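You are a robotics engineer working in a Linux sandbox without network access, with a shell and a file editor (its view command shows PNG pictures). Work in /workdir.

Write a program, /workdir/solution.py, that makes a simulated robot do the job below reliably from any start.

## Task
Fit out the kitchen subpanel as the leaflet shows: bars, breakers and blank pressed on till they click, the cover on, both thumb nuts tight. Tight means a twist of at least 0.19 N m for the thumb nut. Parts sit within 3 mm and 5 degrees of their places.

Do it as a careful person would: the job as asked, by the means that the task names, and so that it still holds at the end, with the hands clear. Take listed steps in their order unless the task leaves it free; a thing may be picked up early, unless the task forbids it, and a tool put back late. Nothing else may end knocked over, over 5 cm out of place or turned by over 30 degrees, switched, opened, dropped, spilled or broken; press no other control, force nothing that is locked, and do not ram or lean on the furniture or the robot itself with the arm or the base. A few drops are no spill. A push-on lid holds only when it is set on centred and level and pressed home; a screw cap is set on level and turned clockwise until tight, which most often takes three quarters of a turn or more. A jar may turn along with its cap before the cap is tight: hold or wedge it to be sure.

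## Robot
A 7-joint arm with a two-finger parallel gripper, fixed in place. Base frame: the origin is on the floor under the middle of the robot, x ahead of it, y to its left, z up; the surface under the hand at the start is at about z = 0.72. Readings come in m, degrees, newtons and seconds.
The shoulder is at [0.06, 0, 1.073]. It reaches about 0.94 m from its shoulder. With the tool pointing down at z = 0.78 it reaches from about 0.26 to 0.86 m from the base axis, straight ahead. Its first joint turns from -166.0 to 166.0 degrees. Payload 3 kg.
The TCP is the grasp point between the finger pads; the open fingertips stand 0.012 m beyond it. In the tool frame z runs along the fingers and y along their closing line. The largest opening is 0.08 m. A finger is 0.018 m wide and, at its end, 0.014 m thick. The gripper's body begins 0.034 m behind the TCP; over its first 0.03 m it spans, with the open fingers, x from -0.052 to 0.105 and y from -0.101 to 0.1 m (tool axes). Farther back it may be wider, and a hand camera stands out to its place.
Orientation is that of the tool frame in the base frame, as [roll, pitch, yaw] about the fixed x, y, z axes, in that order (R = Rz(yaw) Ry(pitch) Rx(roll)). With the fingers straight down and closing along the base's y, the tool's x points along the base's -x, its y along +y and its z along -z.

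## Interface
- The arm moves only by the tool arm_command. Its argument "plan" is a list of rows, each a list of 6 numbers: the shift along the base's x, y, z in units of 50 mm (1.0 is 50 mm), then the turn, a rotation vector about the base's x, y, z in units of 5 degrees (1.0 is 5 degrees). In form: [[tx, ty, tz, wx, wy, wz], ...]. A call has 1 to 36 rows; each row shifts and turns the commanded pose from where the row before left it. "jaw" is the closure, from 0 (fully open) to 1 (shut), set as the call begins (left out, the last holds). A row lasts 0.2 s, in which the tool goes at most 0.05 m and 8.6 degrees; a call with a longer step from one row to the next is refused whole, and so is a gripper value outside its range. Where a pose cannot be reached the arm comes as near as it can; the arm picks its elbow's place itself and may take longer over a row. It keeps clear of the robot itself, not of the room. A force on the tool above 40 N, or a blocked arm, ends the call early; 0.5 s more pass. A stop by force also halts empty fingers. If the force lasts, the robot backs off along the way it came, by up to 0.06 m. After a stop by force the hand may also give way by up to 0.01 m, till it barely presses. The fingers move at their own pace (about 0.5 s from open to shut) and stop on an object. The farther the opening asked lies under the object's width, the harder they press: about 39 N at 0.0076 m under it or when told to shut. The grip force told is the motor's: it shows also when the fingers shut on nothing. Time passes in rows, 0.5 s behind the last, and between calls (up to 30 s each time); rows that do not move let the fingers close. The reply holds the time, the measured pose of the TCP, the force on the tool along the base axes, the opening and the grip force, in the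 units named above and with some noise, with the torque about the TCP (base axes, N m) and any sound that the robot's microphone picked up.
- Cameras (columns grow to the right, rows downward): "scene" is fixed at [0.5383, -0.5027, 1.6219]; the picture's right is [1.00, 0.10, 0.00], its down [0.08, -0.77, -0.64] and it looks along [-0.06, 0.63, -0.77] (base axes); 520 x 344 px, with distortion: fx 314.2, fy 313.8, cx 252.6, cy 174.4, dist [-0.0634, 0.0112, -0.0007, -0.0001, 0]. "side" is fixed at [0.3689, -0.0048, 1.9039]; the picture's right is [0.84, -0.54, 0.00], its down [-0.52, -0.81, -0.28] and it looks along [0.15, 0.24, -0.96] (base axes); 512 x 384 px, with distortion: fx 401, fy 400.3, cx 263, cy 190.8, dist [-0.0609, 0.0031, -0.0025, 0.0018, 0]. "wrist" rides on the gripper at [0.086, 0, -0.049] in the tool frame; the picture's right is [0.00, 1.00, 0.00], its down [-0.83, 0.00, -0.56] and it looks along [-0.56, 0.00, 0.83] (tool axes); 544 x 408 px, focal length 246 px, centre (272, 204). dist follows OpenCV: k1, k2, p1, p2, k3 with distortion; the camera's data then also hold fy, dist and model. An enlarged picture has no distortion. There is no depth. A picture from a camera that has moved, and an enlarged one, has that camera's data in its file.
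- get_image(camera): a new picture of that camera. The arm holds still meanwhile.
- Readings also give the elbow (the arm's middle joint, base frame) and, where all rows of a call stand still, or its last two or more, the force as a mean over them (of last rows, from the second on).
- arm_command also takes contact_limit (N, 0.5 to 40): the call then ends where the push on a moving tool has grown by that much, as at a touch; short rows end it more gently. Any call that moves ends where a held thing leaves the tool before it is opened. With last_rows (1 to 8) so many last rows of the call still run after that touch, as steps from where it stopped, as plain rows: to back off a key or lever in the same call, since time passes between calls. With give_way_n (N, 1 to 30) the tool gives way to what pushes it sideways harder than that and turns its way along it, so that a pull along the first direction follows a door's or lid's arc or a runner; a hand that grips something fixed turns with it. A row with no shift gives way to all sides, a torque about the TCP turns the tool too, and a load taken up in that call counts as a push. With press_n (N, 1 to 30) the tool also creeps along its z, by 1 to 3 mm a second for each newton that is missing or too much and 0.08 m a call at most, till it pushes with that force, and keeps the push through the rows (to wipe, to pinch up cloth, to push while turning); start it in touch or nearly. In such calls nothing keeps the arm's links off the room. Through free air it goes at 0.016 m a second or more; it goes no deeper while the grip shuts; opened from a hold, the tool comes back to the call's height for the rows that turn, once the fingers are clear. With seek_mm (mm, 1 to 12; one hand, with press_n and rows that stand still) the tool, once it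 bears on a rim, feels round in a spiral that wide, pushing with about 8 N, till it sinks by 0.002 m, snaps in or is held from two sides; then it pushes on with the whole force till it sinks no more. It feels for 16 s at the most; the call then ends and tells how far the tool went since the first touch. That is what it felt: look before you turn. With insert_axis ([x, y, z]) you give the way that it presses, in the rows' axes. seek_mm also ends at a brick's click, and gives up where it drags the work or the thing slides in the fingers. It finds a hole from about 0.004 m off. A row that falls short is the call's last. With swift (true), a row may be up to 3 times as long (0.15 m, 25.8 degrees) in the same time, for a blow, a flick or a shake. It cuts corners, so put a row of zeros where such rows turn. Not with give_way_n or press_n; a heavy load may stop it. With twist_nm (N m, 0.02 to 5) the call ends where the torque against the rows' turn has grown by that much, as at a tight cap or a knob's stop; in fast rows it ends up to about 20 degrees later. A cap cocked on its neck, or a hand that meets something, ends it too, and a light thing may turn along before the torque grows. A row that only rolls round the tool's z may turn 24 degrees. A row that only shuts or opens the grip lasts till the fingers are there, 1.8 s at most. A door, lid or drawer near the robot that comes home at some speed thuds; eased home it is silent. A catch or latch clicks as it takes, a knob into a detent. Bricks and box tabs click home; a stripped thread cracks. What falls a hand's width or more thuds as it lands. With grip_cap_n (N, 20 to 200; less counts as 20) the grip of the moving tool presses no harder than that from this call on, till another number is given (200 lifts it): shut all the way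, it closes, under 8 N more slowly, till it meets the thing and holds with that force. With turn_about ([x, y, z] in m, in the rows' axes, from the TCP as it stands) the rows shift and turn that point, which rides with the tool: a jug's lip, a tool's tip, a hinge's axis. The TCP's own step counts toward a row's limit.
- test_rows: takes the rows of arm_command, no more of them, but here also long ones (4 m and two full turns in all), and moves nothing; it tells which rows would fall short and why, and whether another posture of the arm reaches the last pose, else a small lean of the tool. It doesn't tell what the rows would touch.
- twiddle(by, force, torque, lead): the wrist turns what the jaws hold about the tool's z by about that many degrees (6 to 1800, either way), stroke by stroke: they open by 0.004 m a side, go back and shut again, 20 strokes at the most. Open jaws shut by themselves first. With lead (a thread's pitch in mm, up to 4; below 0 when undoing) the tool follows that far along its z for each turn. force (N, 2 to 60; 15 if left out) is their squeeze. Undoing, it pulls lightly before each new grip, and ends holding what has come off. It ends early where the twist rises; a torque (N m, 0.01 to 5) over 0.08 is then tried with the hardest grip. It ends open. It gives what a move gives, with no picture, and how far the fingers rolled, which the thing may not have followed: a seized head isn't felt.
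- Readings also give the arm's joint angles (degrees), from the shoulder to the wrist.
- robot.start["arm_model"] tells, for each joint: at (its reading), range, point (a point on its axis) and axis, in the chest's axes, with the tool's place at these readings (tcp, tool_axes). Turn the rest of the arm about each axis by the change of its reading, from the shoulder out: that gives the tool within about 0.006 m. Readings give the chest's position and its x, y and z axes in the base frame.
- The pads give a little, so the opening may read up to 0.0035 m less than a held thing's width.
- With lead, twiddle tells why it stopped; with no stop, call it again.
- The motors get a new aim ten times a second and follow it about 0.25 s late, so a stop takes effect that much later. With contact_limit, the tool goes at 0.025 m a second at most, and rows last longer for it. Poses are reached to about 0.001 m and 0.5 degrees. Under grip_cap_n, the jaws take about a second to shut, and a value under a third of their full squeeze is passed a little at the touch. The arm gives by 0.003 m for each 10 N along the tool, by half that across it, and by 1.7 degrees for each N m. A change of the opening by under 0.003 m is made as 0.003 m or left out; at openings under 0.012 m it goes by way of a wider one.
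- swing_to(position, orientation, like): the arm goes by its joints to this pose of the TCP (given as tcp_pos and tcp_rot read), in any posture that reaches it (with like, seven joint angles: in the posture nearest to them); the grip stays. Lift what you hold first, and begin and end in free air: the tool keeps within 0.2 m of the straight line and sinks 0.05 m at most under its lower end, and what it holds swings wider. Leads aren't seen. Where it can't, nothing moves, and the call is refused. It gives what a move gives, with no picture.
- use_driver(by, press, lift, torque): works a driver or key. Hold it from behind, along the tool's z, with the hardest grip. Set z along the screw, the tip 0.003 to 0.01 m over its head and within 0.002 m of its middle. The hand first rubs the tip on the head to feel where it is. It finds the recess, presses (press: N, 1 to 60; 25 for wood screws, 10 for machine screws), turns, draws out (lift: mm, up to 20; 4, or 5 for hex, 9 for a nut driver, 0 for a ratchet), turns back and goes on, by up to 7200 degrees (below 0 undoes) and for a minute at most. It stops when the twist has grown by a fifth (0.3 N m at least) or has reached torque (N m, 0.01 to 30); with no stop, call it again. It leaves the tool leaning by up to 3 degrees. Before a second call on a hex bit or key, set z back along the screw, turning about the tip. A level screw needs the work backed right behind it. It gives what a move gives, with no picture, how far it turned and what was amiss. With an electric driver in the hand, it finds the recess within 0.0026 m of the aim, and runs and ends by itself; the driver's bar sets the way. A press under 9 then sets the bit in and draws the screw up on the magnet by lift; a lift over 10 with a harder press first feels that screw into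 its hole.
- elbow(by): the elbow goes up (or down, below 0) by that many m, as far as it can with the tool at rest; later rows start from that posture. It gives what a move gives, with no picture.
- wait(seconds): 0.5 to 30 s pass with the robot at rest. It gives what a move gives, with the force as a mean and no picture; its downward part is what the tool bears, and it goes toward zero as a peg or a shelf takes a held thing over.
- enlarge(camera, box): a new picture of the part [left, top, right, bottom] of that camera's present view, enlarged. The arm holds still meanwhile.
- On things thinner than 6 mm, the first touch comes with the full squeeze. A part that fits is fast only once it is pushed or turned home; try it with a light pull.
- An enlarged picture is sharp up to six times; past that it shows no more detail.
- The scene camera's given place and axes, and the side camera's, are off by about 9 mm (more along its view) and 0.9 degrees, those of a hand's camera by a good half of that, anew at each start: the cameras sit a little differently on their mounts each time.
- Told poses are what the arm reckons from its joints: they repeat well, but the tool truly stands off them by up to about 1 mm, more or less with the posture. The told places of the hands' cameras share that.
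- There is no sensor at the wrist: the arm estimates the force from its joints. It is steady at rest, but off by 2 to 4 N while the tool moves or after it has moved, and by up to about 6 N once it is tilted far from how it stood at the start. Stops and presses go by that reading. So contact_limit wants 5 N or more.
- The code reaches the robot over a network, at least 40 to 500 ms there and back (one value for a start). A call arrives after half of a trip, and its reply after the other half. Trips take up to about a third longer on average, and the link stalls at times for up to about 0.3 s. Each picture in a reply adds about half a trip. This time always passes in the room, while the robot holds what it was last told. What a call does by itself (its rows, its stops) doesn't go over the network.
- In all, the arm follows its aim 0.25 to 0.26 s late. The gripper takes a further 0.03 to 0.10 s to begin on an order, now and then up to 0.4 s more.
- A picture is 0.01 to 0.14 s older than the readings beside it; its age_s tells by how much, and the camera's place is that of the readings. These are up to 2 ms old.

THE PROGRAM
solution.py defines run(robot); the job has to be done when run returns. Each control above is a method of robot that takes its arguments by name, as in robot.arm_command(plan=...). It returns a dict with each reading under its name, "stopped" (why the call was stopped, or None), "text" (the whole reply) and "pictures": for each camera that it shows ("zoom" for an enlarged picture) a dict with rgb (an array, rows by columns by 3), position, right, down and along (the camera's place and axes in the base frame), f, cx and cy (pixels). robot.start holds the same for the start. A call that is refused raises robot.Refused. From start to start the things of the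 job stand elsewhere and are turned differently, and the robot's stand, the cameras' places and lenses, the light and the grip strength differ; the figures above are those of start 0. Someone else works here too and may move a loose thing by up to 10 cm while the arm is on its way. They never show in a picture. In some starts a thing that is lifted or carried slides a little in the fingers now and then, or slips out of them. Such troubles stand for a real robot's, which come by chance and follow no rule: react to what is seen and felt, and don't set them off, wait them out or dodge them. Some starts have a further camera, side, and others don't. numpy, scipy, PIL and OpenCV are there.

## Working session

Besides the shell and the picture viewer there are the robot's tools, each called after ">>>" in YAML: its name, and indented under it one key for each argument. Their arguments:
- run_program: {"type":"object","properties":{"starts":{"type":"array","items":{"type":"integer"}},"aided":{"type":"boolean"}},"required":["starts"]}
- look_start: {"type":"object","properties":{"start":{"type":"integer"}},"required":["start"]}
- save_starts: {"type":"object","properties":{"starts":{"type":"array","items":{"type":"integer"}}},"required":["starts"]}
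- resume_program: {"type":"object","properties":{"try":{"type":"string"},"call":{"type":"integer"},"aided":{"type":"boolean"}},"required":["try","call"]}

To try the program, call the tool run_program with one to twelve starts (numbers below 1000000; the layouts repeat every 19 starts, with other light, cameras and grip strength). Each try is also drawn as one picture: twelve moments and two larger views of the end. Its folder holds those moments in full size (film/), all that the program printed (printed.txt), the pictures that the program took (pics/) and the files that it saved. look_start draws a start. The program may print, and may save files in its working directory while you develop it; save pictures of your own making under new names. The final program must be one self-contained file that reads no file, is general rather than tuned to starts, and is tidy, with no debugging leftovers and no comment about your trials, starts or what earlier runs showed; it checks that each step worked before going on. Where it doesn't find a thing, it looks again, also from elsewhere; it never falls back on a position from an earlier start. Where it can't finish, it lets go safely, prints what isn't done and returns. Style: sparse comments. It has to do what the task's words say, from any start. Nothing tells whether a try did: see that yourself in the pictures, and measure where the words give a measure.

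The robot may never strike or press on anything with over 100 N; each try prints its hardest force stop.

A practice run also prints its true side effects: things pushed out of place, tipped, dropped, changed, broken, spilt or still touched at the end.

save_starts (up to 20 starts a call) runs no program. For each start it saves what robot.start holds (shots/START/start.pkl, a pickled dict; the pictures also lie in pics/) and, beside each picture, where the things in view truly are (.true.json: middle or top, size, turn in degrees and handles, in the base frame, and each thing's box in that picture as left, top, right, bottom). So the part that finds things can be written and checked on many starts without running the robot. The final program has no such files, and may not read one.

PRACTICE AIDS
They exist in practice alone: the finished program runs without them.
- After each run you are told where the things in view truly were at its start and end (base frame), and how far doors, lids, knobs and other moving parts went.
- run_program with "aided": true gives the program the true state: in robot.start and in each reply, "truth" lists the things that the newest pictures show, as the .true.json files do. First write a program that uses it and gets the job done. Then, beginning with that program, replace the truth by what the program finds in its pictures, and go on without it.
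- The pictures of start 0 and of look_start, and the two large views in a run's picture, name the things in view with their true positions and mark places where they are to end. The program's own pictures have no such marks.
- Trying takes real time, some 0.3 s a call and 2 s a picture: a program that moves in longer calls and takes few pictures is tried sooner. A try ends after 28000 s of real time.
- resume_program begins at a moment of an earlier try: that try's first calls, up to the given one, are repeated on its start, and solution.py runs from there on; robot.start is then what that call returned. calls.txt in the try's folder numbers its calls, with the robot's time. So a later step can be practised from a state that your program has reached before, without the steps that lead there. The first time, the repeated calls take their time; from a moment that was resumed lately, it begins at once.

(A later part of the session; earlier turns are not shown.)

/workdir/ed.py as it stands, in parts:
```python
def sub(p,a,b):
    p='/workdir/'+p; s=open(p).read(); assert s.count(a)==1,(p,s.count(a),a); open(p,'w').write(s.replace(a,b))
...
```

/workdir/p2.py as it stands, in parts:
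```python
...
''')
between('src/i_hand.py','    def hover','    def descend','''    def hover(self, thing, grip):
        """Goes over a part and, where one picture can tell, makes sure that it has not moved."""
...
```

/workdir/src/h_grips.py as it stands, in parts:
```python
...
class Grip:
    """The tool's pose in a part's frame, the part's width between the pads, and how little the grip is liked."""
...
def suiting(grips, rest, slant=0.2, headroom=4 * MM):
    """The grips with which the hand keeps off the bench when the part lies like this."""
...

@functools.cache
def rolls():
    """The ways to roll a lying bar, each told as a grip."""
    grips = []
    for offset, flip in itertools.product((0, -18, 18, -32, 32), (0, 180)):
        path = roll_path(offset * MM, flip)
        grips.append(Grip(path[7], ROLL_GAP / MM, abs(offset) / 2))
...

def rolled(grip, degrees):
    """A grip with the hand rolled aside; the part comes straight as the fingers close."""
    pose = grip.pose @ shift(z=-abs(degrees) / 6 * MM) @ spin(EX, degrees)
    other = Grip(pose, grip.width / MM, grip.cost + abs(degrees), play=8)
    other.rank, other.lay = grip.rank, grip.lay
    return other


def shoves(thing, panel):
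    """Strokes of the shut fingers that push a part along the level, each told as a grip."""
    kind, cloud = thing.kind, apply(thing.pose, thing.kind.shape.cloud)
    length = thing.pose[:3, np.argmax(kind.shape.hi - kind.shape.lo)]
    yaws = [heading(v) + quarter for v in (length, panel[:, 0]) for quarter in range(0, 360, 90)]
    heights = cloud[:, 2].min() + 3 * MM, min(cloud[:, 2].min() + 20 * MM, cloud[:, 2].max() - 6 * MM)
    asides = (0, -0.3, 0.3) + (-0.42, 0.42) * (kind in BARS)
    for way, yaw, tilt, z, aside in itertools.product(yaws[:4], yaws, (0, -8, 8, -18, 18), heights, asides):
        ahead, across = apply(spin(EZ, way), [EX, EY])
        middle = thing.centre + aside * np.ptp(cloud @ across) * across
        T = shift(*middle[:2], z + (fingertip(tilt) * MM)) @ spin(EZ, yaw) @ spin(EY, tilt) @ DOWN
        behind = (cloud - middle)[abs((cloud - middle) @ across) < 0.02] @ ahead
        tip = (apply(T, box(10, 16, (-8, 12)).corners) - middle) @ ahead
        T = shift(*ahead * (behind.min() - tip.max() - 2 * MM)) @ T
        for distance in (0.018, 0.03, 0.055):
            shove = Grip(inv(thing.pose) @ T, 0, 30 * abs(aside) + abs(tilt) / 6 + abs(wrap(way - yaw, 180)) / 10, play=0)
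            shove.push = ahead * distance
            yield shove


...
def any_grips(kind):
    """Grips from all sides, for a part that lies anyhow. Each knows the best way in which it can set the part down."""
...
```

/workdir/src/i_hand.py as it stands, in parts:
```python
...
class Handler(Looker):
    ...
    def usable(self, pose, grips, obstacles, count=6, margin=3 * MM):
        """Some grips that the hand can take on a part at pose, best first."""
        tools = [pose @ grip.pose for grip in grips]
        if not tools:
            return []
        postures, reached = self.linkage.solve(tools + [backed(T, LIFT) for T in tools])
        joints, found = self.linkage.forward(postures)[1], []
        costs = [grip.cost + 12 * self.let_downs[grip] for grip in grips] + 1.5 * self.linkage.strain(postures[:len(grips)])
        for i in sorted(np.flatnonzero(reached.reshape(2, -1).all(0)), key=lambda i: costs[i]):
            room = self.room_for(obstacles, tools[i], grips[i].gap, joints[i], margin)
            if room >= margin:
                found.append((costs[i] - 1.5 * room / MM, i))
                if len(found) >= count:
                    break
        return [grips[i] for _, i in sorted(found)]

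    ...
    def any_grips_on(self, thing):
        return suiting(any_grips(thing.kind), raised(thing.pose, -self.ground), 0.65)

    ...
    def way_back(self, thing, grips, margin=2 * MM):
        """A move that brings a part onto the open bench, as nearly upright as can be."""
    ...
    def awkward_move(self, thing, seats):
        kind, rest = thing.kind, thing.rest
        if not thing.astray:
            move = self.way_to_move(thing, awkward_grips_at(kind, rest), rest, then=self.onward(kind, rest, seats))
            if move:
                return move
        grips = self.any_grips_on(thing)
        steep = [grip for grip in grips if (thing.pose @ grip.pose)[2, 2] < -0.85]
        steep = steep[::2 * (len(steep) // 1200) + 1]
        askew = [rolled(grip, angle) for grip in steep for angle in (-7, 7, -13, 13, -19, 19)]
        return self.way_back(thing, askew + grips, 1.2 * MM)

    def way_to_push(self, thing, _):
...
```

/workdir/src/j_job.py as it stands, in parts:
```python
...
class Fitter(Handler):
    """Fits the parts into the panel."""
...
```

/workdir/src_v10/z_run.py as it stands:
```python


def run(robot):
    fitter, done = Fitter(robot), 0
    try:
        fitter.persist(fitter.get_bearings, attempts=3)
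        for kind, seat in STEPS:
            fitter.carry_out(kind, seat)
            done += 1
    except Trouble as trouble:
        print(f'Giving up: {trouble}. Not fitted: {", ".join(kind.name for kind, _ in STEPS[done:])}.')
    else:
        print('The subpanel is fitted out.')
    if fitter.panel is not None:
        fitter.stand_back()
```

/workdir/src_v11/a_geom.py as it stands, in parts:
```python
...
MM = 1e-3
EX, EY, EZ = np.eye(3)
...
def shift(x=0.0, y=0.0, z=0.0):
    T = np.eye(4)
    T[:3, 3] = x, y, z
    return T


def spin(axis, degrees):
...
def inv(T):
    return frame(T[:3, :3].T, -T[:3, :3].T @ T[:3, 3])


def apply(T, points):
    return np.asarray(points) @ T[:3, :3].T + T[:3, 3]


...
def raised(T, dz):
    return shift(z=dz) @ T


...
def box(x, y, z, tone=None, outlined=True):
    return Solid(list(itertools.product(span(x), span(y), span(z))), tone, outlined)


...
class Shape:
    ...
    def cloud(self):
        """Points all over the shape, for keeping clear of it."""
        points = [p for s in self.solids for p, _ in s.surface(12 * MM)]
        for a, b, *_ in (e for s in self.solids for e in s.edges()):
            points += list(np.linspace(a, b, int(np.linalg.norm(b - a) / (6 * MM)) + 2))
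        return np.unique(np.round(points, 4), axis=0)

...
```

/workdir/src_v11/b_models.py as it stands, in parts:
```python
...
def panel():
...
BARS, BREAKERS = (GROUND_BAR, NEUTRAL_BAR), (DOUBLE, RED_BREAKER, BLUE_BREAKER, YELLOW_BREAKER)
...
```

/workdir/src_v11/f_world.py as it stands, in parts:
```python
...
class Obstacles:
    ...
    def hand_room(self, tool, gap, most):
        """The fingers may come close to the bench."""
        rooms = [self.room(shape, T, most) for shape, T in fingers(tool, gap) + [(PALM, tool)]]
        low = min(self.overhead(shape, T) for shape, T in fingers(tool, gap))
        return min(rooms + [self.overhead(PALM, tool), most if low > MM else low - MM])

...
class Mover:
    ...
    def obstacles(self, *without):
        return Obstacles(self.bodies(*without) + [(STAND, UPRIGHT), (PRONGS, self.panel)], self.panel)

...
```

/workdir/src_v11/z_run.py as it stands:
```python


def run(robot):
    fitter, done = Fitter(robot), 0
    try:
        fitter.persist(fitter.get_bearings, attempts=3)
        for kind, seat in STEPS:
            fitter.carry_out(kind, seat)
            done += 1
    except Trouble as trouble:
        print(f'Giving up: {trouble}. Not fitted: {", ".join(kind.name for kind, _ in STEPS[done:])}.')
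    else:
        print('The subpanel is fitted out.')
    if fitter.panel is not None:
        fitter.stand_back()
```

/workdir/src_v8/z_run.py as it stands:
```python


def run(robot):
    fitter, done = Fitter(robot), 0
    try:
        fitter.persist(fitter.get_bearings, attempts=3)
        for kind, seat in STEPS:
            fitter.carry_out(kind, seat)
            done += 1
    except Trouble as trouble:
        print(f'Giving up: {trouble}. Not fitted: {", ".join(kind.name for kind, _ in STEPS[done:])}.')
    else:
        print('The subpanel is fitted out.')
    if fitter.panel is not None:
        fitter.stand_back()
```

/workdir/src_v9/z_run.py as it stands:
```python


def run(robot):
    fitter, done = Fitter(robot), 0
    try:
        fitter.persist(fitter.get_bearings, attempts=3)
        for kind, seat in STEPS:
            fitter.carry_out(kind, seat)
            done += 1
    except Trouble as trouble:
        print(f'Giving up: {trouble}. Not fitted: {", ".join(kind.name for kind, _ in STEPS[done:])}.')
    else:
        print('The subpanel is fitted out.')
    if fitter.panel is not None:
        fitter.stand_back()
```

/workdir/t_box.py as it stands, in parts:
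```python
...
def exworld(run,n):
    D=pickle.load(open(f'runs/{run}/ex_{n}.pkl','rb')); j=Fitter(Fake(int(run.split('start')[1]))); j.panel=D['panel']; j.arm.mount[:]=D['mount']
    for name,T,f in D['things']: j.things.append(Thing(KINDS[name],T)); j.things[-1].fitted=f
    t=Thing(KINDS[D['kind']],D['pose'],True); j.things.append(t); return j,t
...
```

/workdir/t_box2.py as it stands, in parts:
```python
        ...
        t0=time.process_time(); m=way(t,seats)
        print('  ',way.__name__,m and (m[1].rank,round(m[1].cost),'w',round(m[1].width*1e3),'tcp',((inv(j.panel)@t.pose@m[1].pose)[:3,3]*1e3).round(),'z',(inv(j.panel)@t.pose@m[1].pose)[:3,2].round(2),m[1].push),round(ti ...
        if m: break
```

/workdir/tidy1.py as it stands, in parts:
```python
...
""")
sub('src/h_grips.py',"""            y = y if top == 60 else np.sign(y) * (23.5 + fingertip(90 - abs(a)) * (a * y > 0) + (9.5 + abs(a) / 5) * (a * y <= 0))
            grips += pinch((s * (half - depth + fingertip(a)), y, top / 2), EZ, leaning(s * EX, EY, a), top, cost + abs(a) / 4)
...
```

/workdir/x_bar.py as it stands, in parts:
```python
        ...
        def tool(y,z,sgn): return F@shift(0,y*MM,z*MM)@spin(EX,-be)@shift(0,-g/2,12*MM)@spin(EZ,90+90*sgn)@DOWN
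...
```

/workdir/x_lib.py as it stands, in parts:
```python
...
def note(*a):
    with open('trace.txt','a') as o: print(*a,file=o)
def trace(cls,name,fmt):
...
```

View /workdir/v/a.png

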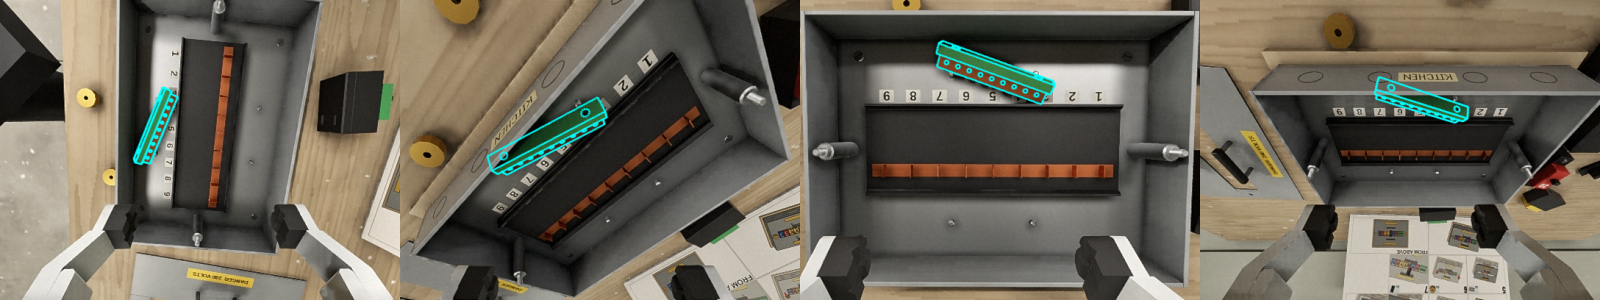

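```bash
cd /workdir; python3 - <<'E'
from ed import sub,between
sub('src/h_grips.py','''def rolled(grip, degrees):
    """A grip with the hand rolled aside; the part comes straight as the fingers close."""
    pose = grip.pose @ shift(z=-abs(degrees) / 6 * MM) @ spin(EX, degrees)
    other = Grip(pose, grip.width / MM, grip.cost + abs(degrees), play=8)
''','''@functools.cache
def rolled(grip, degrees, play):
    """A grip with the hand rolled aside; the part comes straight as the fingers close."""
    pose = grip.pose @ shift(z=-min(abs(degrees) / 6, 3) * MM) @ spin(EX, degrees)
    other = Grip(pose, grip.width / MM, grip.cost + abs(degrees) + 3 * (15 - play), play=play)
''')
sub('src/i_hand.py','''        grips = self.any_grips_on(thing)
        steep = [grip for grip in grips if (thing.pose @ grip.pose)[2, 2] < -0.85]
        steep = steep[::2 * (len(steep) // 1200) + 1]
        askew = [rolled(grip, angle) for grip in steep for angle in (-7, 7, -13, 13, -19, 19)]
        return self.way_back(thing, askew + grips, 1.2 * MM)
''','''        up, angles = thing.pose[2], (0, 7, 13, 19) + (26, 33, 40) * (kind in BARS)
        steep = [grip for grip in any_grips(kind) if abs(up @ grip.pose[:, 0]) < 0.53 and up @ grip.pose[:, 2] < -0.6]
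        steep = steep[::2 * (len(steep) // 900) + 1]
        askew = [rolled(*way) for way in itertools.product(steep, {s * a for a in angles for s in (1, -1)}, (8, 15))]
        askew = suiting(askew, raised(thing.pose, -self.ground), 0.48)
        return self.way_back(thing, askew + self.any_grips_on(thing), 1.2 * MM)
''')
E
./build.sh; sed -i "s/m\[1\].push),round/m[1].push,'gap',round(m[1].gap*1e3)),round/" t_box2.py; python3 t_box2.py 046_start3015:106 046_start3015:133 046_start3013:224 046_start3012:120 046_start3012:150 046_start3012:180 046_start3012:238 | grep -v "None [0-9]"
```

```text
2562 solution.py
046_start3015:106 ground bar [-57.  79.  24.] [[0.95, 0.18, -0.24], [0.3, -0.56, 0.77], [0.0, -0.81, -0.59]]
   way_to_push (None, 14, 'w', 0, 'tcp', array([-110.,   92.,   42.]), 'z', array([ 0.,  0., -1.]), array([-0.014, -0.027,  0.   ]), 'gap', 0) 0.9
046_start3015:133 ground bar [-81.  78.  21.] [[0.98, 0.03, -0.22], [0.22, -0.14, 0.97], [-0.0, -0.99, -0.14]]
   way_to_push (None, 18, 'w', 0, 'tcp', array([-6., 88., 38.]), 'z', array([ 0.  ,  0.14, -0.99]), array([-0.015,  0.01 ,  0.   ]), 'gap', 0) 2.1
046_start3013:224 ground bar [-70. -95.  22.] [[1.0, -0.0, 0.0], [0.0, -0.06, -1.0], [0.0, 1.0, -0.06]]
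   awkward_move (np.int64(1), 80, 'w', 21, 'tcp', array([-70., -96.,  33.]), 'z', array([ 0.  , -0.06, -1.  ]), None, 'gap', 36) 3.1
046_start3012:120 ground bar [ 12. -79.  26.] [[0.97, -0.2, 0.16], [-0.26, -0.75, 0.6], [0.0, -0.63, -0.78]]
   way_to_push (None, 20, 'w', 0, 'tcp', array([ 87., -88.,  45.]), 'z', array([ 0.,  0., -1.]), array([-0.015,  0.026,  0.   ]), 'gap', 0) 1.0
046_start3012:150 ground bar [ -1. -77.  26.] [[-0.96, 0.24, 0.18], [0.3, 0.77, 0.57], [-0.0, 0.59, -0.81]]
   awkward_move (np.int64(1), 163, 'w', 16, 'tcp', array([ 38., -99.,  38.]), 'z', array([-0.1 ,  0.21, -0.97]), None, 'gap', 30) 2.2
046_start3012:180 ground bar [-24. -71.  25.] [[-0.95, 0.25, 0.2], [0.32, 0.76, 0.57], [-0.01, 0.6, -0.8]]
   way_to_push (None, 12, 'w', 0, 'tcp', array([-65., -89.,  46.]), 'z', array([ 0.  , -0.14, -0.99]), array([0.027, 0.013, 0.   ]), 'gap', 0) 0.7
046_start3012:238 ground bar [  0. -72.  25.] [[-0.94, 0.15, 0.29], [0.33, 0.44, 0.83], [-0.0, 0.88, -0.47]]
   awkward_move (np.int64(1), 103, 'w', 21, 'tcp', array([-20., -56.,  40.]), 'z', array([-0.05, -0.15, -0.99]), None, 'gap', 36) 4.0
```

```bash
cd /workdir; python3 - <<'E'
from ed import sub,between
sub('src/i_hand.py','''            if room >= margin:
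                found.append''','''            if room >= margin and obstacles.hand_room(tools[i], grips[i].width + 2 * MM, MM) >= 0:
                found.append''')
E
./build.sh; python3 t_box2.py 046_start3013:224 046_start3012:120 046_start3012:150 | grep -v "None [0-9]"; cat > t_push.py <<'E'
exec(open('/workdir/t_box.py').read().split("if __name__")[0])
j,t=exworld('046_start3015',133); ob=j.obstacles(t); S=list(shoves(t,j.panel)); R=j.panel[:3,:3].T
for push in sorted({tuple(s.push) for s in S}):
    A=[s for s in S if tuple(s.push)==push]
    rooms=[ob.hand_room(t.pose@s.pose,0,.012) for s in A]; k=np.argmax(rooms); T=inv(j.panel)@t.pose@A[k].pose
    print((R@push*1e3).round(),'best room %.1f'%(rooms[k]*1e3),(T[:3,3]*1e3).round(),T[:3,2].round(2),len(j.usable(t.pose,A,ob,12,1.5*MM)))
E
python3 t_push.py
```

```text
2562 solution.py
046_start3013:224 ground bar [-70. -95.  22.] [[1.0, -0.0, 0.0], [0.0, -0.06, -1.0], [0.0, 1.0, -0.06]]
   way_to_push (None, 19, 'w', 0, 'tcp', array([  3., -88.,  38.]), 'z', array([ 0.  , -0.14, -0.99]), array([-0.013,  0.013,  0.   ]), 'gap', 0) 2.7
046_start3012:120 ground bar [ 12. -79.  26.] [[0.97, -0.2, 0.16], [-0.26, -0.75, 0.6], [0.0, -0.63, -0.78]]
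   way_to_push (None, 20, 'w', 0, 'tcp', array([ 87., -88.,  45.]), 'z', array([ 0.,  0., -1.]), array([-0.015,  0.026,  0.   ]), 'gap', 0) 1.0
046_start3012:150 ground bar [ -1. -77.  26.] [[-0.96, 0.24, 0.18], [0.3, 0.77, 0.57], [-0.0, 0.59, -0.81]]
   way_to_push (None, 16, 'w', 0, 'tcp', array([-53., -92.,  46.]), 'z', array([ 0.  , -0.14, -0.99]), array([0.027, 0.014, 0.   ]), 'gap', 0) 0.8
[-54. -12.  -0.] best room 8.8 [-6. 85. 38.] [ 0.    0.14 -0.99] 12
[ 12. -54.  -0.] best room -0.6 [-118.   94.   38.] [-0.03  0.14 -0.99] 0
[-29.  -7.  -0.] best room 8.8 [-6. 85. 38.] [ 0.    0.14 -0.99] 12
[  7. -29.  -0.] best room -0.6 [-118.   94.   38.] [-0.03  0.14 -0.99] 0
[-18.  -4.  -0.] best room 8.8 [-6. 85. 38.] [ 0.    0.14 -0.99] 12
[  4. -18.  -0.] best room -0.6 [-118.   94.   38.] [-0.03  0.14 -0.99] 0
[-4. 18.  0.] best room 6.6 [-30.  62.  39.] [-0.07  0.3  -0.95] 12
[18.  4.  0.] best room -2.2 [-153.   68.   37.] [ 0.  0. -1.] 0
[-7. 29.  0.] best room 6.6 [-30.  62.  39.] [-0.07  0.3  -0.95] 12
[29.  7.  0.] best room -2.2 [-153.   68.   37.] [ 0.  0. -1.] 0
[-12.  54.   0.] best room 6.6 [-30.  62.  39.] [-0.07  0.3  -0.95] 12
[54. 12.  0.] best room -2.2 [-153.   68.   37.] [ 0.  0. -1.] 0
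```

```bash
cd /workdir; python3 - <<'E'
from ed import sub,between
sub('src/h_grips.py','''        tip = (apply(T, box(10, 16, (-8, 12)).corners) - middle) @ ahead
        T = shift(*ahead * (behind.min() - tip.max() - 2 * MM)) @ T
''','''        reach = min(20, (cloud[:, 2].max() - z) / MM + 2)
        tip = (apply(T, box(9.5, 15, (12 - reach, 12)).corners) - middle) @ ahead
        T = shift(*ahead * (behind.min() - tip.max() - 1.5 * MM)) @ T
''')
E
./build.sh; python3 t_box2.py 046_start3015:133 | grep -v "None [0-9]"
cat > x_cfg2.py <<'E'

SEED,CHANCE,REPEAT=23,1.0,{'bar':1}
_co2=Fitter.carry_out
def co2(j,kind,seat):
    if kind not in BARS: raise SystemExit
    _co2(j,kind,seat)
Fitter.carry_out=co2
_pl=Fitter.plan
def pl(j,kind,seats):
    try: return _pl(j,kind,seats)
    except Trouble as e:
        if 'got at' in str(e):
            j.ng=getattr(j,'ng',0)+1
            if j.ng>=3: note('GIVE UP'); raise SystemExit
        raise
Fitter.plan=pl
E
./build.sh src/z_run.py x_lib.py x_trace.py x_all.py x_exa.py x_slip.py x_cfg2.py
```

```text
2563 solution.py
046_start3015:133 ground bar [-81.  78.  21.] [[0.98, 0.03, -0.22], [0.22, -0.14, 0.97], [-0.0, -0.99, -0.14]]
   way_to_push (None, 10, 'w', 0, 'tcp', array([-118.,   92.,   38.]), 'z', array([-0.03,  0.14, -0.99]), array([-0.016, -0.025,  0.   ]), 'gap', 0) 1.5
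2733 solution.py
```

>>> run_program:
  starts: [3010,3021,3022,3023,3024,3025,3026,3027]

```text
start 3010: the program ran to its end; ended at 578 s after 306 calls; force stops 0; side effects: none; picture: runs/049_start3010/film.png
truly, at the start (base frame, m): subpanel cover middle [0.769, 0.06, 0.737], turned 27.0 degrees; neutral bar middle [0.295, 0.776, 0.728], turned 11.0 degrees; ground bar middle [0.207, 0.564, 0.728], turned 70.0 degrees; double breaker middle [0.327, 0.501, 0.745], turned 74.0 degrees; red breaker middle [0.559, 0.493, 0.732], turned 27.0 degrees; blue breaker middle [0.081, 0.424, 0.732], turned -131.0 degrees; yellow breaker middle [0.057, 0.627, 0.732], turned -23.0 degrees; yellow breaker middle [0.345, 0.631, 0.732], turned -169.0 degrees; red breaker middle [0.264, 0.294, 0.732], turned -24.0 degrees; blue breaker middle [0.256, 0.428, 0.732], turned 51.0 degrees; thumb nut middle [0.655, 0.346, 0.728], turned 7.0 degrees; thumb nut middle [0.184, 0.38, 0.728], turned -76.0 degrees; filler blank middle [0.148, 0.728, 0.732], turned -130.0 degrees
truly, at the end (base frame, m): subpanel cover middle [0.769, 0.06, 0.737], turned 27.0 degrees; neutral bar middle [0.525, 0.383, 0.746], turned -45.0 degrees; ground bar middle [0.423, 0.281, 0.746], turned 135.0 degrees; double breaker middle [0.327, 0.501, 0.745], turned 74.0 degrees; red breaker middle [0.559, 0.493, 0.732], turned 27.0 degrees; blue breaker middle [0.081, 0.424, 0.732], turned -131.0 degrees; yellow breaker middle [0.057, 0.627, 0.732], turned -23.0 degrees; yellow breaker middle [0.345, 0.631, 0.732], turned -169.0 degrees; red breaker middle [0.264, 0.294, 0.732], turned -24.0 degrees; blue breaker middle [0.256, 0.428, 0.732], turned 51.0 degrees; thumb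 nut middle [0.655, 0.346, 0.728], turned 7.0 degrees; thumb nut middle [0.184, 0.38, 0.728], turned -76.0 degrees; filler blank middle [0.148, 0.728, 0.732], turned -130.0 degrees; subpanel leaflet middle [0.813, 0.561, 0.853], turned -45.0 degrees
Trouble: the ground bar slipped out.
Trouble: the neutral bar slipped out.

start 3021: the program ran to its end; ended at 547 s after 280 calls; force stops 0; side effects: none; picture: runs/049_start3021/film.png
truly, at the start (base frame, m): subpanel cover middle [0.798, 0.002, 0.737], turned -57.0 degrees; neutral bar middle [0.277, 0.646, 0.728], turned -178.0 degrees; ground bar middle [0.174, 0.471, 0.728], turned -140.0 degrees; double breaker middle [0.545, 0.647, 0.745], turned -55.0 degrees; red breaker middle [0.62, 0.386, 0.754], turned 37.0 degrees; blue breaker middle [0.455, 0.519, 0.732], turned 157.0 degrees; yellow breaker middle [0.375, 0.183, 0.732], turned -106.0 degrees; yellow breaker middle [0.573, 0.489, 0.732], turned 165.0 degrees; red breaker middle [0.133, 0.593, 0.732], turned 142.0 degrees; blue breaker middle [0.256, 0.349, 0.732], turned -147.0 degrees; thumb nut middle [0.188, 0.385, 0.728], turned 110.0 degrees; thumb nut middle [0.53, 0.075, 0.728], turned -146.0 degrees; filler blank middle [0.368, 0.381, 0.732], turned 126.0 degrees
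truly, at the end (base frame, m): subpanel cover middle [0.798, 0.002, 0.737], turned -57.0 degrees; neutral bar middle [0.595, 0.312, 0.746], turned 135.0 degrees; ground bar middle [0.494, 0.211, 0.746], turned -45.0 degrees; double breaker middle [0.545, 0.647, 0.745], turned -55.0 degrees; red breaker middle [0.62, 0.386, 0.754], turned 37.0 degrees; blue breaker middle [0.455, 0.519, 0.732], turned 157.0 degrees; yellow breaker middle [0.375, 0.183, 0.732], turned -106.0 degrees; yellow breaker middle [0.573, 0.489, 0.732], turned 165.0 degrees; red breaker middle [0.133, 0.593, 0.732], turned 142.0 degrees; blue breaker middle [0.256, 0.349, 0.732], turned -147.0 degrees; thumb nut middle [0.188, 0.385, 0.728], turned 110.0 degrees; thumb nut middle [0.53, 0.075, 0.728], turned -146.0 degrees; filler blank middle [0.368, 0.381, 0.732], turned 126.0 degrees; subpanel leaflet middle [0.825, 0.511, 0.853], turned -53.0 degrees
Trouble: the ground bar slipped out.
Trouble: the neutral bar slipped out.

start 3022: the program ran to its end; ended at 473 s after 273 calls; force stops 0; side effects: none; picture: runs/049_start3022/film.png
truly, at the start (base frame, m): subpanel cover middle [0.604, -0.311, 0.737], turned -8.0 degrees; neutral bar middle [0.416, 0.361, 0.728], turned -6.0 degrees; ground bar middle [0.632, 0.406, 0.728], turned 122.0 degrees; double breaker middle [0.74, 0.396, 0.745], turned -64.0 degrees; red breaker middle [0.71, 0.274, 0.732], turned -117.0 degrees; blue breaker middle [0.487, 0.438, 0.732], turned 112.0 degrees; yellow breaker middle [0.33, 0.525, 0.732], turned -132.0 degrees; yellow breaker middle [0.591, 0.298, 0.732], turned 23.0 degrees; red breaker middle [0.518, 0.583, 0.732], turned 58.0 degrees; blue breaker middle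 [0.341, 0.125, 0.732], turned -82.0 degrees; thumb nut middle [0.321, 0.236, 0.728], turned -142.0 degrees; thumb nut middle [0.397, -0.147, 0.728], turned -41.0 degrees; filler blank middle [0.414, 0.269, 0.732], turned 125.0 degrees
truly, at the end (base frame, m): subpanel cover middle [0.604, -0.311, 0.737], turned -8.0 degrees; neutral bar middle [0.592, 0.05, 0.746], turned -90.0 degrees; ground bar middle [0.448, 0.05, 0.746], turned -90.0 degrees; double breaker middle [0.74, 0.396, 0.745], turned -64.0 degrees; red breaker middle [0.71, 0.274, 0.732], turned -117.0 degrees; blue breaker middle [0.488, 0.439, 0.732], turned 110.0 degrees; yellow breaker middle [0.33, 0.525, 0.732], turned -132.0 degrees; yellow breaker middle [0.591, 0.298, 0.732], turned 23.0 degrees; red breaker middle [0.518, 0.583, 0.732], turned 58.0 degrees; blue breaker middle [0.341, 0.125, 0.732], turned -82.0 degrees; thumb nut middle [0.321, 0.236, 0.728], turned -142.0 degrees; thumb nut middle [0.397, -0.147, 0.728], turned -41.0 degrees; filler blank middle [0.414, 0.269, 0.732], turned 125.0 degrees; subpanel leaflet middle [0.914, -0.033, 0.853], turned -93.0 degrees
Trouble: the ground bar slipped out.
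Trouble: the ground bar slipped out.
Trouble: the arm did not arrive (stopped in row 1: the held thing left the tool; the commanded pose is now the measured one).

start 3023: the program ran to its end; ended at 554 s after 279 calls; force stops 0; side effects: none; picture: runs/049_start3023/film.png
truly, at the start (base frame, m): subpanel cover middle [0.599, -0.238, 0.737], turned 52.0 degrees; neutral bar middle [0.635, 0.335, 0.728], turned 158.0 degrees; ground bar middle [0.457, 0.679, 0.728], turned 113.0 degrees; double breaker middle [0.612, 0.403, 0.745], turned 110.0 degrees; red breaker middle [0.346, 0.3, 0.732], turned -175.0 degrees; blue breaker middle [0.487, 0.473, 0.732], turned 179.0 degrees; yellow breaker middle [0.368, 0.541, 0.732], turned 38.0 degrees; yellow breaker middle [0.336, 0.166, 0.732], turned 84.0 degrees; red breaker middle [0.621, 0.514, 0.732], turned -18.0 degrees; blue breaker middle [0.35, 0.434, 0.732], turned -76.0 degrees; thumb nut middle [0.489, 0.373, 0.728], turned -180.0 degrees; thumb nut middle [0.685, 0.235, 0.728], turned 105.0 degrees; filler blank middle [0.606, 0.639, 0.732], turned 143.0 degrees
truly, at the end (base frame, m): subpanel cover middle [0.599, -0.238, 0.737], turned 52.0 degrees; neutral bar middle [0.592, 0.15, 0.746], turned -90.0 degrees; ground bar middle [0.448, 0.15, 0.746], turned 90.0 degrees; double breaker middle [0.612, 0.403, 0.745], turned 110.0 degrees; red breaker middle [0.346, 0.3, 0.732], turned -175.0 degrees; blue breaker middle [0.487, 0.473, 0.732], turned 179.0 degrees; yellow breaker middle [0.368, 0.541, 0.732], turned 38.0 degrees; yellow breaker middle [0.336, 0.166, 0.732], turned 84.0 degrees; red breaker middle [0.621, 0.514, 0.732], turned -18.0 degrees; blue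 breaker middle [0.35, 0.434, 0.732], turned -76.0 degrees; thumb nut middle [0.489, 0.373, 0.728], turned -180.0 degrees; thumb nut middle [0.685, 0.235, 0.728], turned 105.0 degrees; filler blank middle [0.606, 0.639, 0.732], turned 143.0 degrees; subpanel leaflet middle [0.84, 0.207, 0.853], turned -97.0 degrees
Trouble: the ground bar slipped out.
Trouble: the neutral bar slipped out.

start 3024: the program ran to its end; ended at 504 s after 279 calls; force stops 0; side effects: none; picture: runs/049_start3024/film.png
truly, at the start (base frame, m): subpanel cover middle [0.158, -0.606, 0.737], turned 53.0 degrees; neutral bar middle [0.556, 0.014, 0.728], turned -86.0 degrees; ground bar middle [0.683, -0.074, 0.728], turned -23.0 degrees; double breaker middle [0.674, -0.361, 0.745], turned -117.0 degrees; red breaker middle [0.411, -0.132, 0.754], turned 136.0 degrees; blue breaker middle [0.647, 0.142, 0.732], turned 107.0 degrees; yellow breaker middle [0.554, -0.217, 0.754], turned 35.0 degrees; yellow breaker middle [0.879, -0.137, 0.732], turned -91.0 degrees; red breaker middle [0.581, -0.115, 0.732], turned -1.0 degrees; blue breaker middle [0.779, 0.038, 0.732], turned 116.0 degrees; thumb nut middle [0.465, -0.008, 0.728], turned -49.0 degrees; thumb nut middle [0.198, -0.282, 0.728], turned 151.0 degrees; filler blank middle [0.626, -0.283, 0.732], turned 56.0 degrees
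truly, at the end (base frame, m): subpanel cover middle [0.158, -0.606, 0.737], turned 53.0 degrees; neutral bar middle [0.454, -0.383, 0.746], turned -135.0 degrees; ground bar middle [0.352, -0.281, 0.746], turned 45.0 degrees; double breaker middle [0.674, -0.361, 0.745], turned -117.0 degrees; red breaker middle [0.411, -0.132, 0.754], turned 136.0 degrees; blue breaker middle [0.647, 0.142, 0.732], turned 107.0 degrees; yellow breaker middle [0.554, -0.217, 0.754], turned 35.0 degrees; yellow breaker middle [0.879, -0.137, 0.732], turned -91.0 degrees; red breaker middle [0.581, -0.115, 0.732], turned -1.0 degrees; blue breaker middle [0.779, 0.038, 0.732], turned 116.0 degrees; thumb nut middle [0.465, -0.008, 0.728], turned -49.0 degrees; thumb nut middle [0.198, -0.282, 0.728], turned 151.0 degrees; filler blank middle [0.626, -0.283, 0.732], turned 56.0 degrees; subpanel leaflet middle [0.721, -0.555, 0.853], turned -130.0 degrees
Trouble: the ground bar slipped out.
Trouble: the neutral bar slipped out.

start 3025: the program ran to its end; ended at 659 s after 365 calls; force stops 0; side effects: none; picture: runs/049_start3025/film.png
truly, at the start (base frame, m): subpanel cover middle [0.661, -0.213, 0.737], turned 8.0 degrees; neutral bar middle [0.656, 0.597, 0.728], turned 25.0 degrees; ground bar middle [0.766, 0.443, 0.728], turned 0.0 degrees; double breaker middle [0.731, 0.363, 0.754], turned -94.0 degrees; red breaker middle [0.638, 0.336, 0.732], turned 116.0 degrees; blue breaker middle [0.619, 0.455, 0.732], turned -104.0 degrees; yellow breaker middle [0.451, 0.479, 0.732], turned -9.0 degrees; yellow breaker middle [0.522, 0.412, 0.732], turned -128.0 degrees; red breaker middle [0.417, 0.331, 0.732], turned -158.0 degrees; blue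 breaker middle [0.788, 0.221, 0.732], turned 33.0 degrees; thumb nut middle [0.453, 0.235, 0.728], turned 147.0 degrees; thumb nut middle [0.457, -0.029, 0.728], turned 167.0 degrees; filler blank middle [0.476, 0.606, 0.732], turned -103.0 degrees
truly, at the end (base frame, m): subpanel cover middle [0.661, -0.213, 0.737], turned 8.0 degrees; neutral bar middle [0.692, 0.1, 0.746], turned 90.0 degrees; ground bar middle [0.548, 0.1, 0.746], turned 90.0 degrees; double breaker middle [0.539, 0.525, 0.754], turned -120.0 degrees; red breaker middle [0.638, 0.336, 0.732], turned 116.0 degrees; blue breaker middle [0.619, 0.455, 0.732], turned -104.0 degrees; yellow breaker middle [0.451, 0.479, 0.732], turned -9.0 degrees; yellow breaker middle [0.522, 0.412, 0.732], turned -128.0 degrees; red breaker middle [0.417, 0.331, 0.732], turned -158.0 degrees; blue breaker middle [0.788, 0.221, 0.732], turned 33.0 degrees; thumb nut middle [0.453, 0.235, 0.728], turned 147.0 degrees; thumb nut middle [0.457, -0.029, 0.728], turned 167.0 degrees; filler blank middle [0.476, 0.606, 0.732], turned -103.0 degrees; subpanel leaflet middle [0.969, 0.147, 0.853], turned -85.0 degrees
Trouble: the ground bar slipped out.
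Trouble: the neutral bar slipped out.

start 3026: the program ran to its end; ended at 571 s after 295 calls; force stops 0; side effects: none; picture: runs/049_start3026/film.png
truly, at the start (base frame, m): subpanel cover middle [0.781, 0.166, 0.737], turned 137.0 degrees; neutral bar middle [-0.001, 0.564, 0.728], turned -63.0 degrees; ground bar middle [-0.022, 0.49, 0.728], turned -45.0 degrees; double breaker middle [0.152, 0.738, 0.745], turned -77.0 degrees; red breaker middle [0.276, 0.606, 0.732], turned -32.0 degrees; blue breaker middle [0.198, 0.272, 0.732], turned -56.0 degrees; yellow breaker middle [0.225, 0.508, 0.732], turned -90.0 degrees; yellow breaker middle [0.114, 0.439, 0.732], turned -56.0 degrees; red breaker middle [0.084, 0.62, 0.732], turned 133.0 degrees; blue breaker middle [0.337, 0.791, 0.732], turned 53.0 degrees; thumb nut middle [0.347, 0.194, 0.728], turned -26.0 degrees; thumb nut middle [0.205, 0.389, 0.728], turned 162.0 degrees; filler blank middle [0.481, 0.518, 0.732], turned 119.0 degrees
truly, at the end (base frame, m): subpanel cover middle [0.781, 0.166, 0.737], turned 137.0 degrees; neutral bar middle [0.454, 0.383, 0.746], turned -45.0 degrees; ground bar middle [0.352, 0.281, 0.746], turned 135.0 degrees; double breaker middle [0.152, 0.738, 0.745], turned -77.0 degrees; red breaker middle [0.276, 0.606, 0.732], turned -32.0 degrees; blue breaker middle [0.198, 0.272, 0.732], turned -56.0 degrees; yellow breaker middle [0.225, 0.508, 0.732], turned -90.0 degrees; yellow breaker middle [0.114, 0.439, 0.732], turned -56.0 degrees; red breaker middle [0.084, 0.62, 0.732], turned 133.0 degrees; blue breaker middle [0.337, 0.791, 0.732], turned 53.0 degrees; thumb nut middle [0.347, 0.194, 0.728], turned -26.0 degrees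; thumb nut middle [0.205, 0.389, 0.728], turned 162.0 degrees; filler blank middle [0.481, 0.518, 0.732], turned 119.0 degrees; subpanel leaflet middle [0.632, 0.631, 0.853], turned -44.0 degrees
Trouble: the ground bar slipped out.
Trouble: the ground bar slipped out.
Trouble: the arm did not arrive (the held thing left the tool; the commanded pose is now the measured one).
Trouble: the arm did not arrive (stopped in row 2: the held thing left the tool; the commanded pose is now the measured one).

start 3027: the program ran to its end; ended at 648 s after 364 calls; force stops 0; side effects: none; picture: runs/049_start3027/film.png
truly, at the start (base frame, m): subpanel cover middle [0.883, 0.058, 0.737], turned 81.0 degrees; neutral bar middle [0.218, 0.635, 0.728], turned -127.0 degrees; ground bar middle [0.259, 0.54, 0.728], turned 99.0 degrees; double breaker middle [0.421, 0.539, 0.745], turned 178.0 degrees; red breaker middle [0.593, 0.471, 0.732], turned 30.0 degrees; blue breaker middle [0.385, 0.66, 0.732], turned -157.0 degrees; yellow breaker middle [0.199, 0.4, 0.732], turned 59.0 degrees; yellow breaker middle [0.39, 0.387, 0.754], turned -52.0 degrees; red breaker middle [0.115, 0.544, 0.732], turned 30.0 degrees; blue breaker middle [0.293, 0.333, 0.732], turned 177.0 degrees; thumb nut middle [0.413, 0.159, 0.728], turned -144.0 degrees; thumb nut middle [0.361, 0.434, 0.728], turned -122.0 degrees; filler blank middle [0.418, 0.795, 0.732], turned 139.0 degrees
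truly, at the end (base frame, m): subpanel cover middle [0.883, 0.058, 0.737], turned 81.0 degrees; neutral bar middle [0.595, 0.313, 0.746], turned -45.0 degrees; ground bar middle [0.494, 0.211, 0.746], turned 135.0 degrees; double breaker middle [0.421, 0.539, 0.745], turned 178.0 degrees; red breaker middle [0.593, 0.471, 0.732], turned 30.0 degrees; blue breaker middle [0.385, 0.66, 0.732], turned -157.0 degrees; yellow breaker middle [0.199, 0.4, 0.732], turned 59.0 degrees; yellow breaker middle [0.39, 0.387, 0.754], turned -52.0 degrees; red breaker middle [0.115, 0.544, 0.732], turned 30.0 degrees; blue breaker middle [0.293, 0.333, 0.732], turned 177.0 degrees; thumb nut middle [0.413, 0.159, 0.728], turned -144.0 degrees; thumb nut middle [0.361, 0.434, 0.728], turned -122.0 degrees; filler blank middle [0.418, 0.795, 0.732], turned 139.0 degrees; subpanel leaflet middle [0.759, 0.6, 0.853], turned -43.0 degrees
Trouble: the ground bar slipped out.
Trouble: the arm did not arrive (the held thing left the tool; the commanded pose is now the measured one).
Trouble: the ground bar slipped out.
Trouble: the neutral bar slipped out.
```

```bash
cd /workdir; grep -h "^stock" runs/049_start3010/trace.txt | grep -o "lacking.*"
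./build.sh; cp solution.py final_v2.py; awk 'length>124' solution.py | wc -l; ./build.sh src/z_run.py x_lib.py x_trace.py x_all.py x_exa.py
cat > t_sum.py <<'E'
import glob,sys,re
for d in sorted(glob.glob(f'runs/{sys.argv[1]}_start*')):
    T=open(d+'/trace.txt').read(); P=open(d+'/printed.txt').read().strip().split('\n')
    tr=[re.sub(r'the arm did not arrive \(.*left the tool.*\)','slip',l[5:])[:60] for l in T.split('\n') if l.startswith('  !!')]
    print(d[5:],P[-1][:90],'| EXC' if 'EXC' in T else '', '| surveys',T.count('survey '),'| exF',T.count('examine False'),'|',tr)
E
```

```text
lacking []
2563 solution.py
0
2681 solution.py
```

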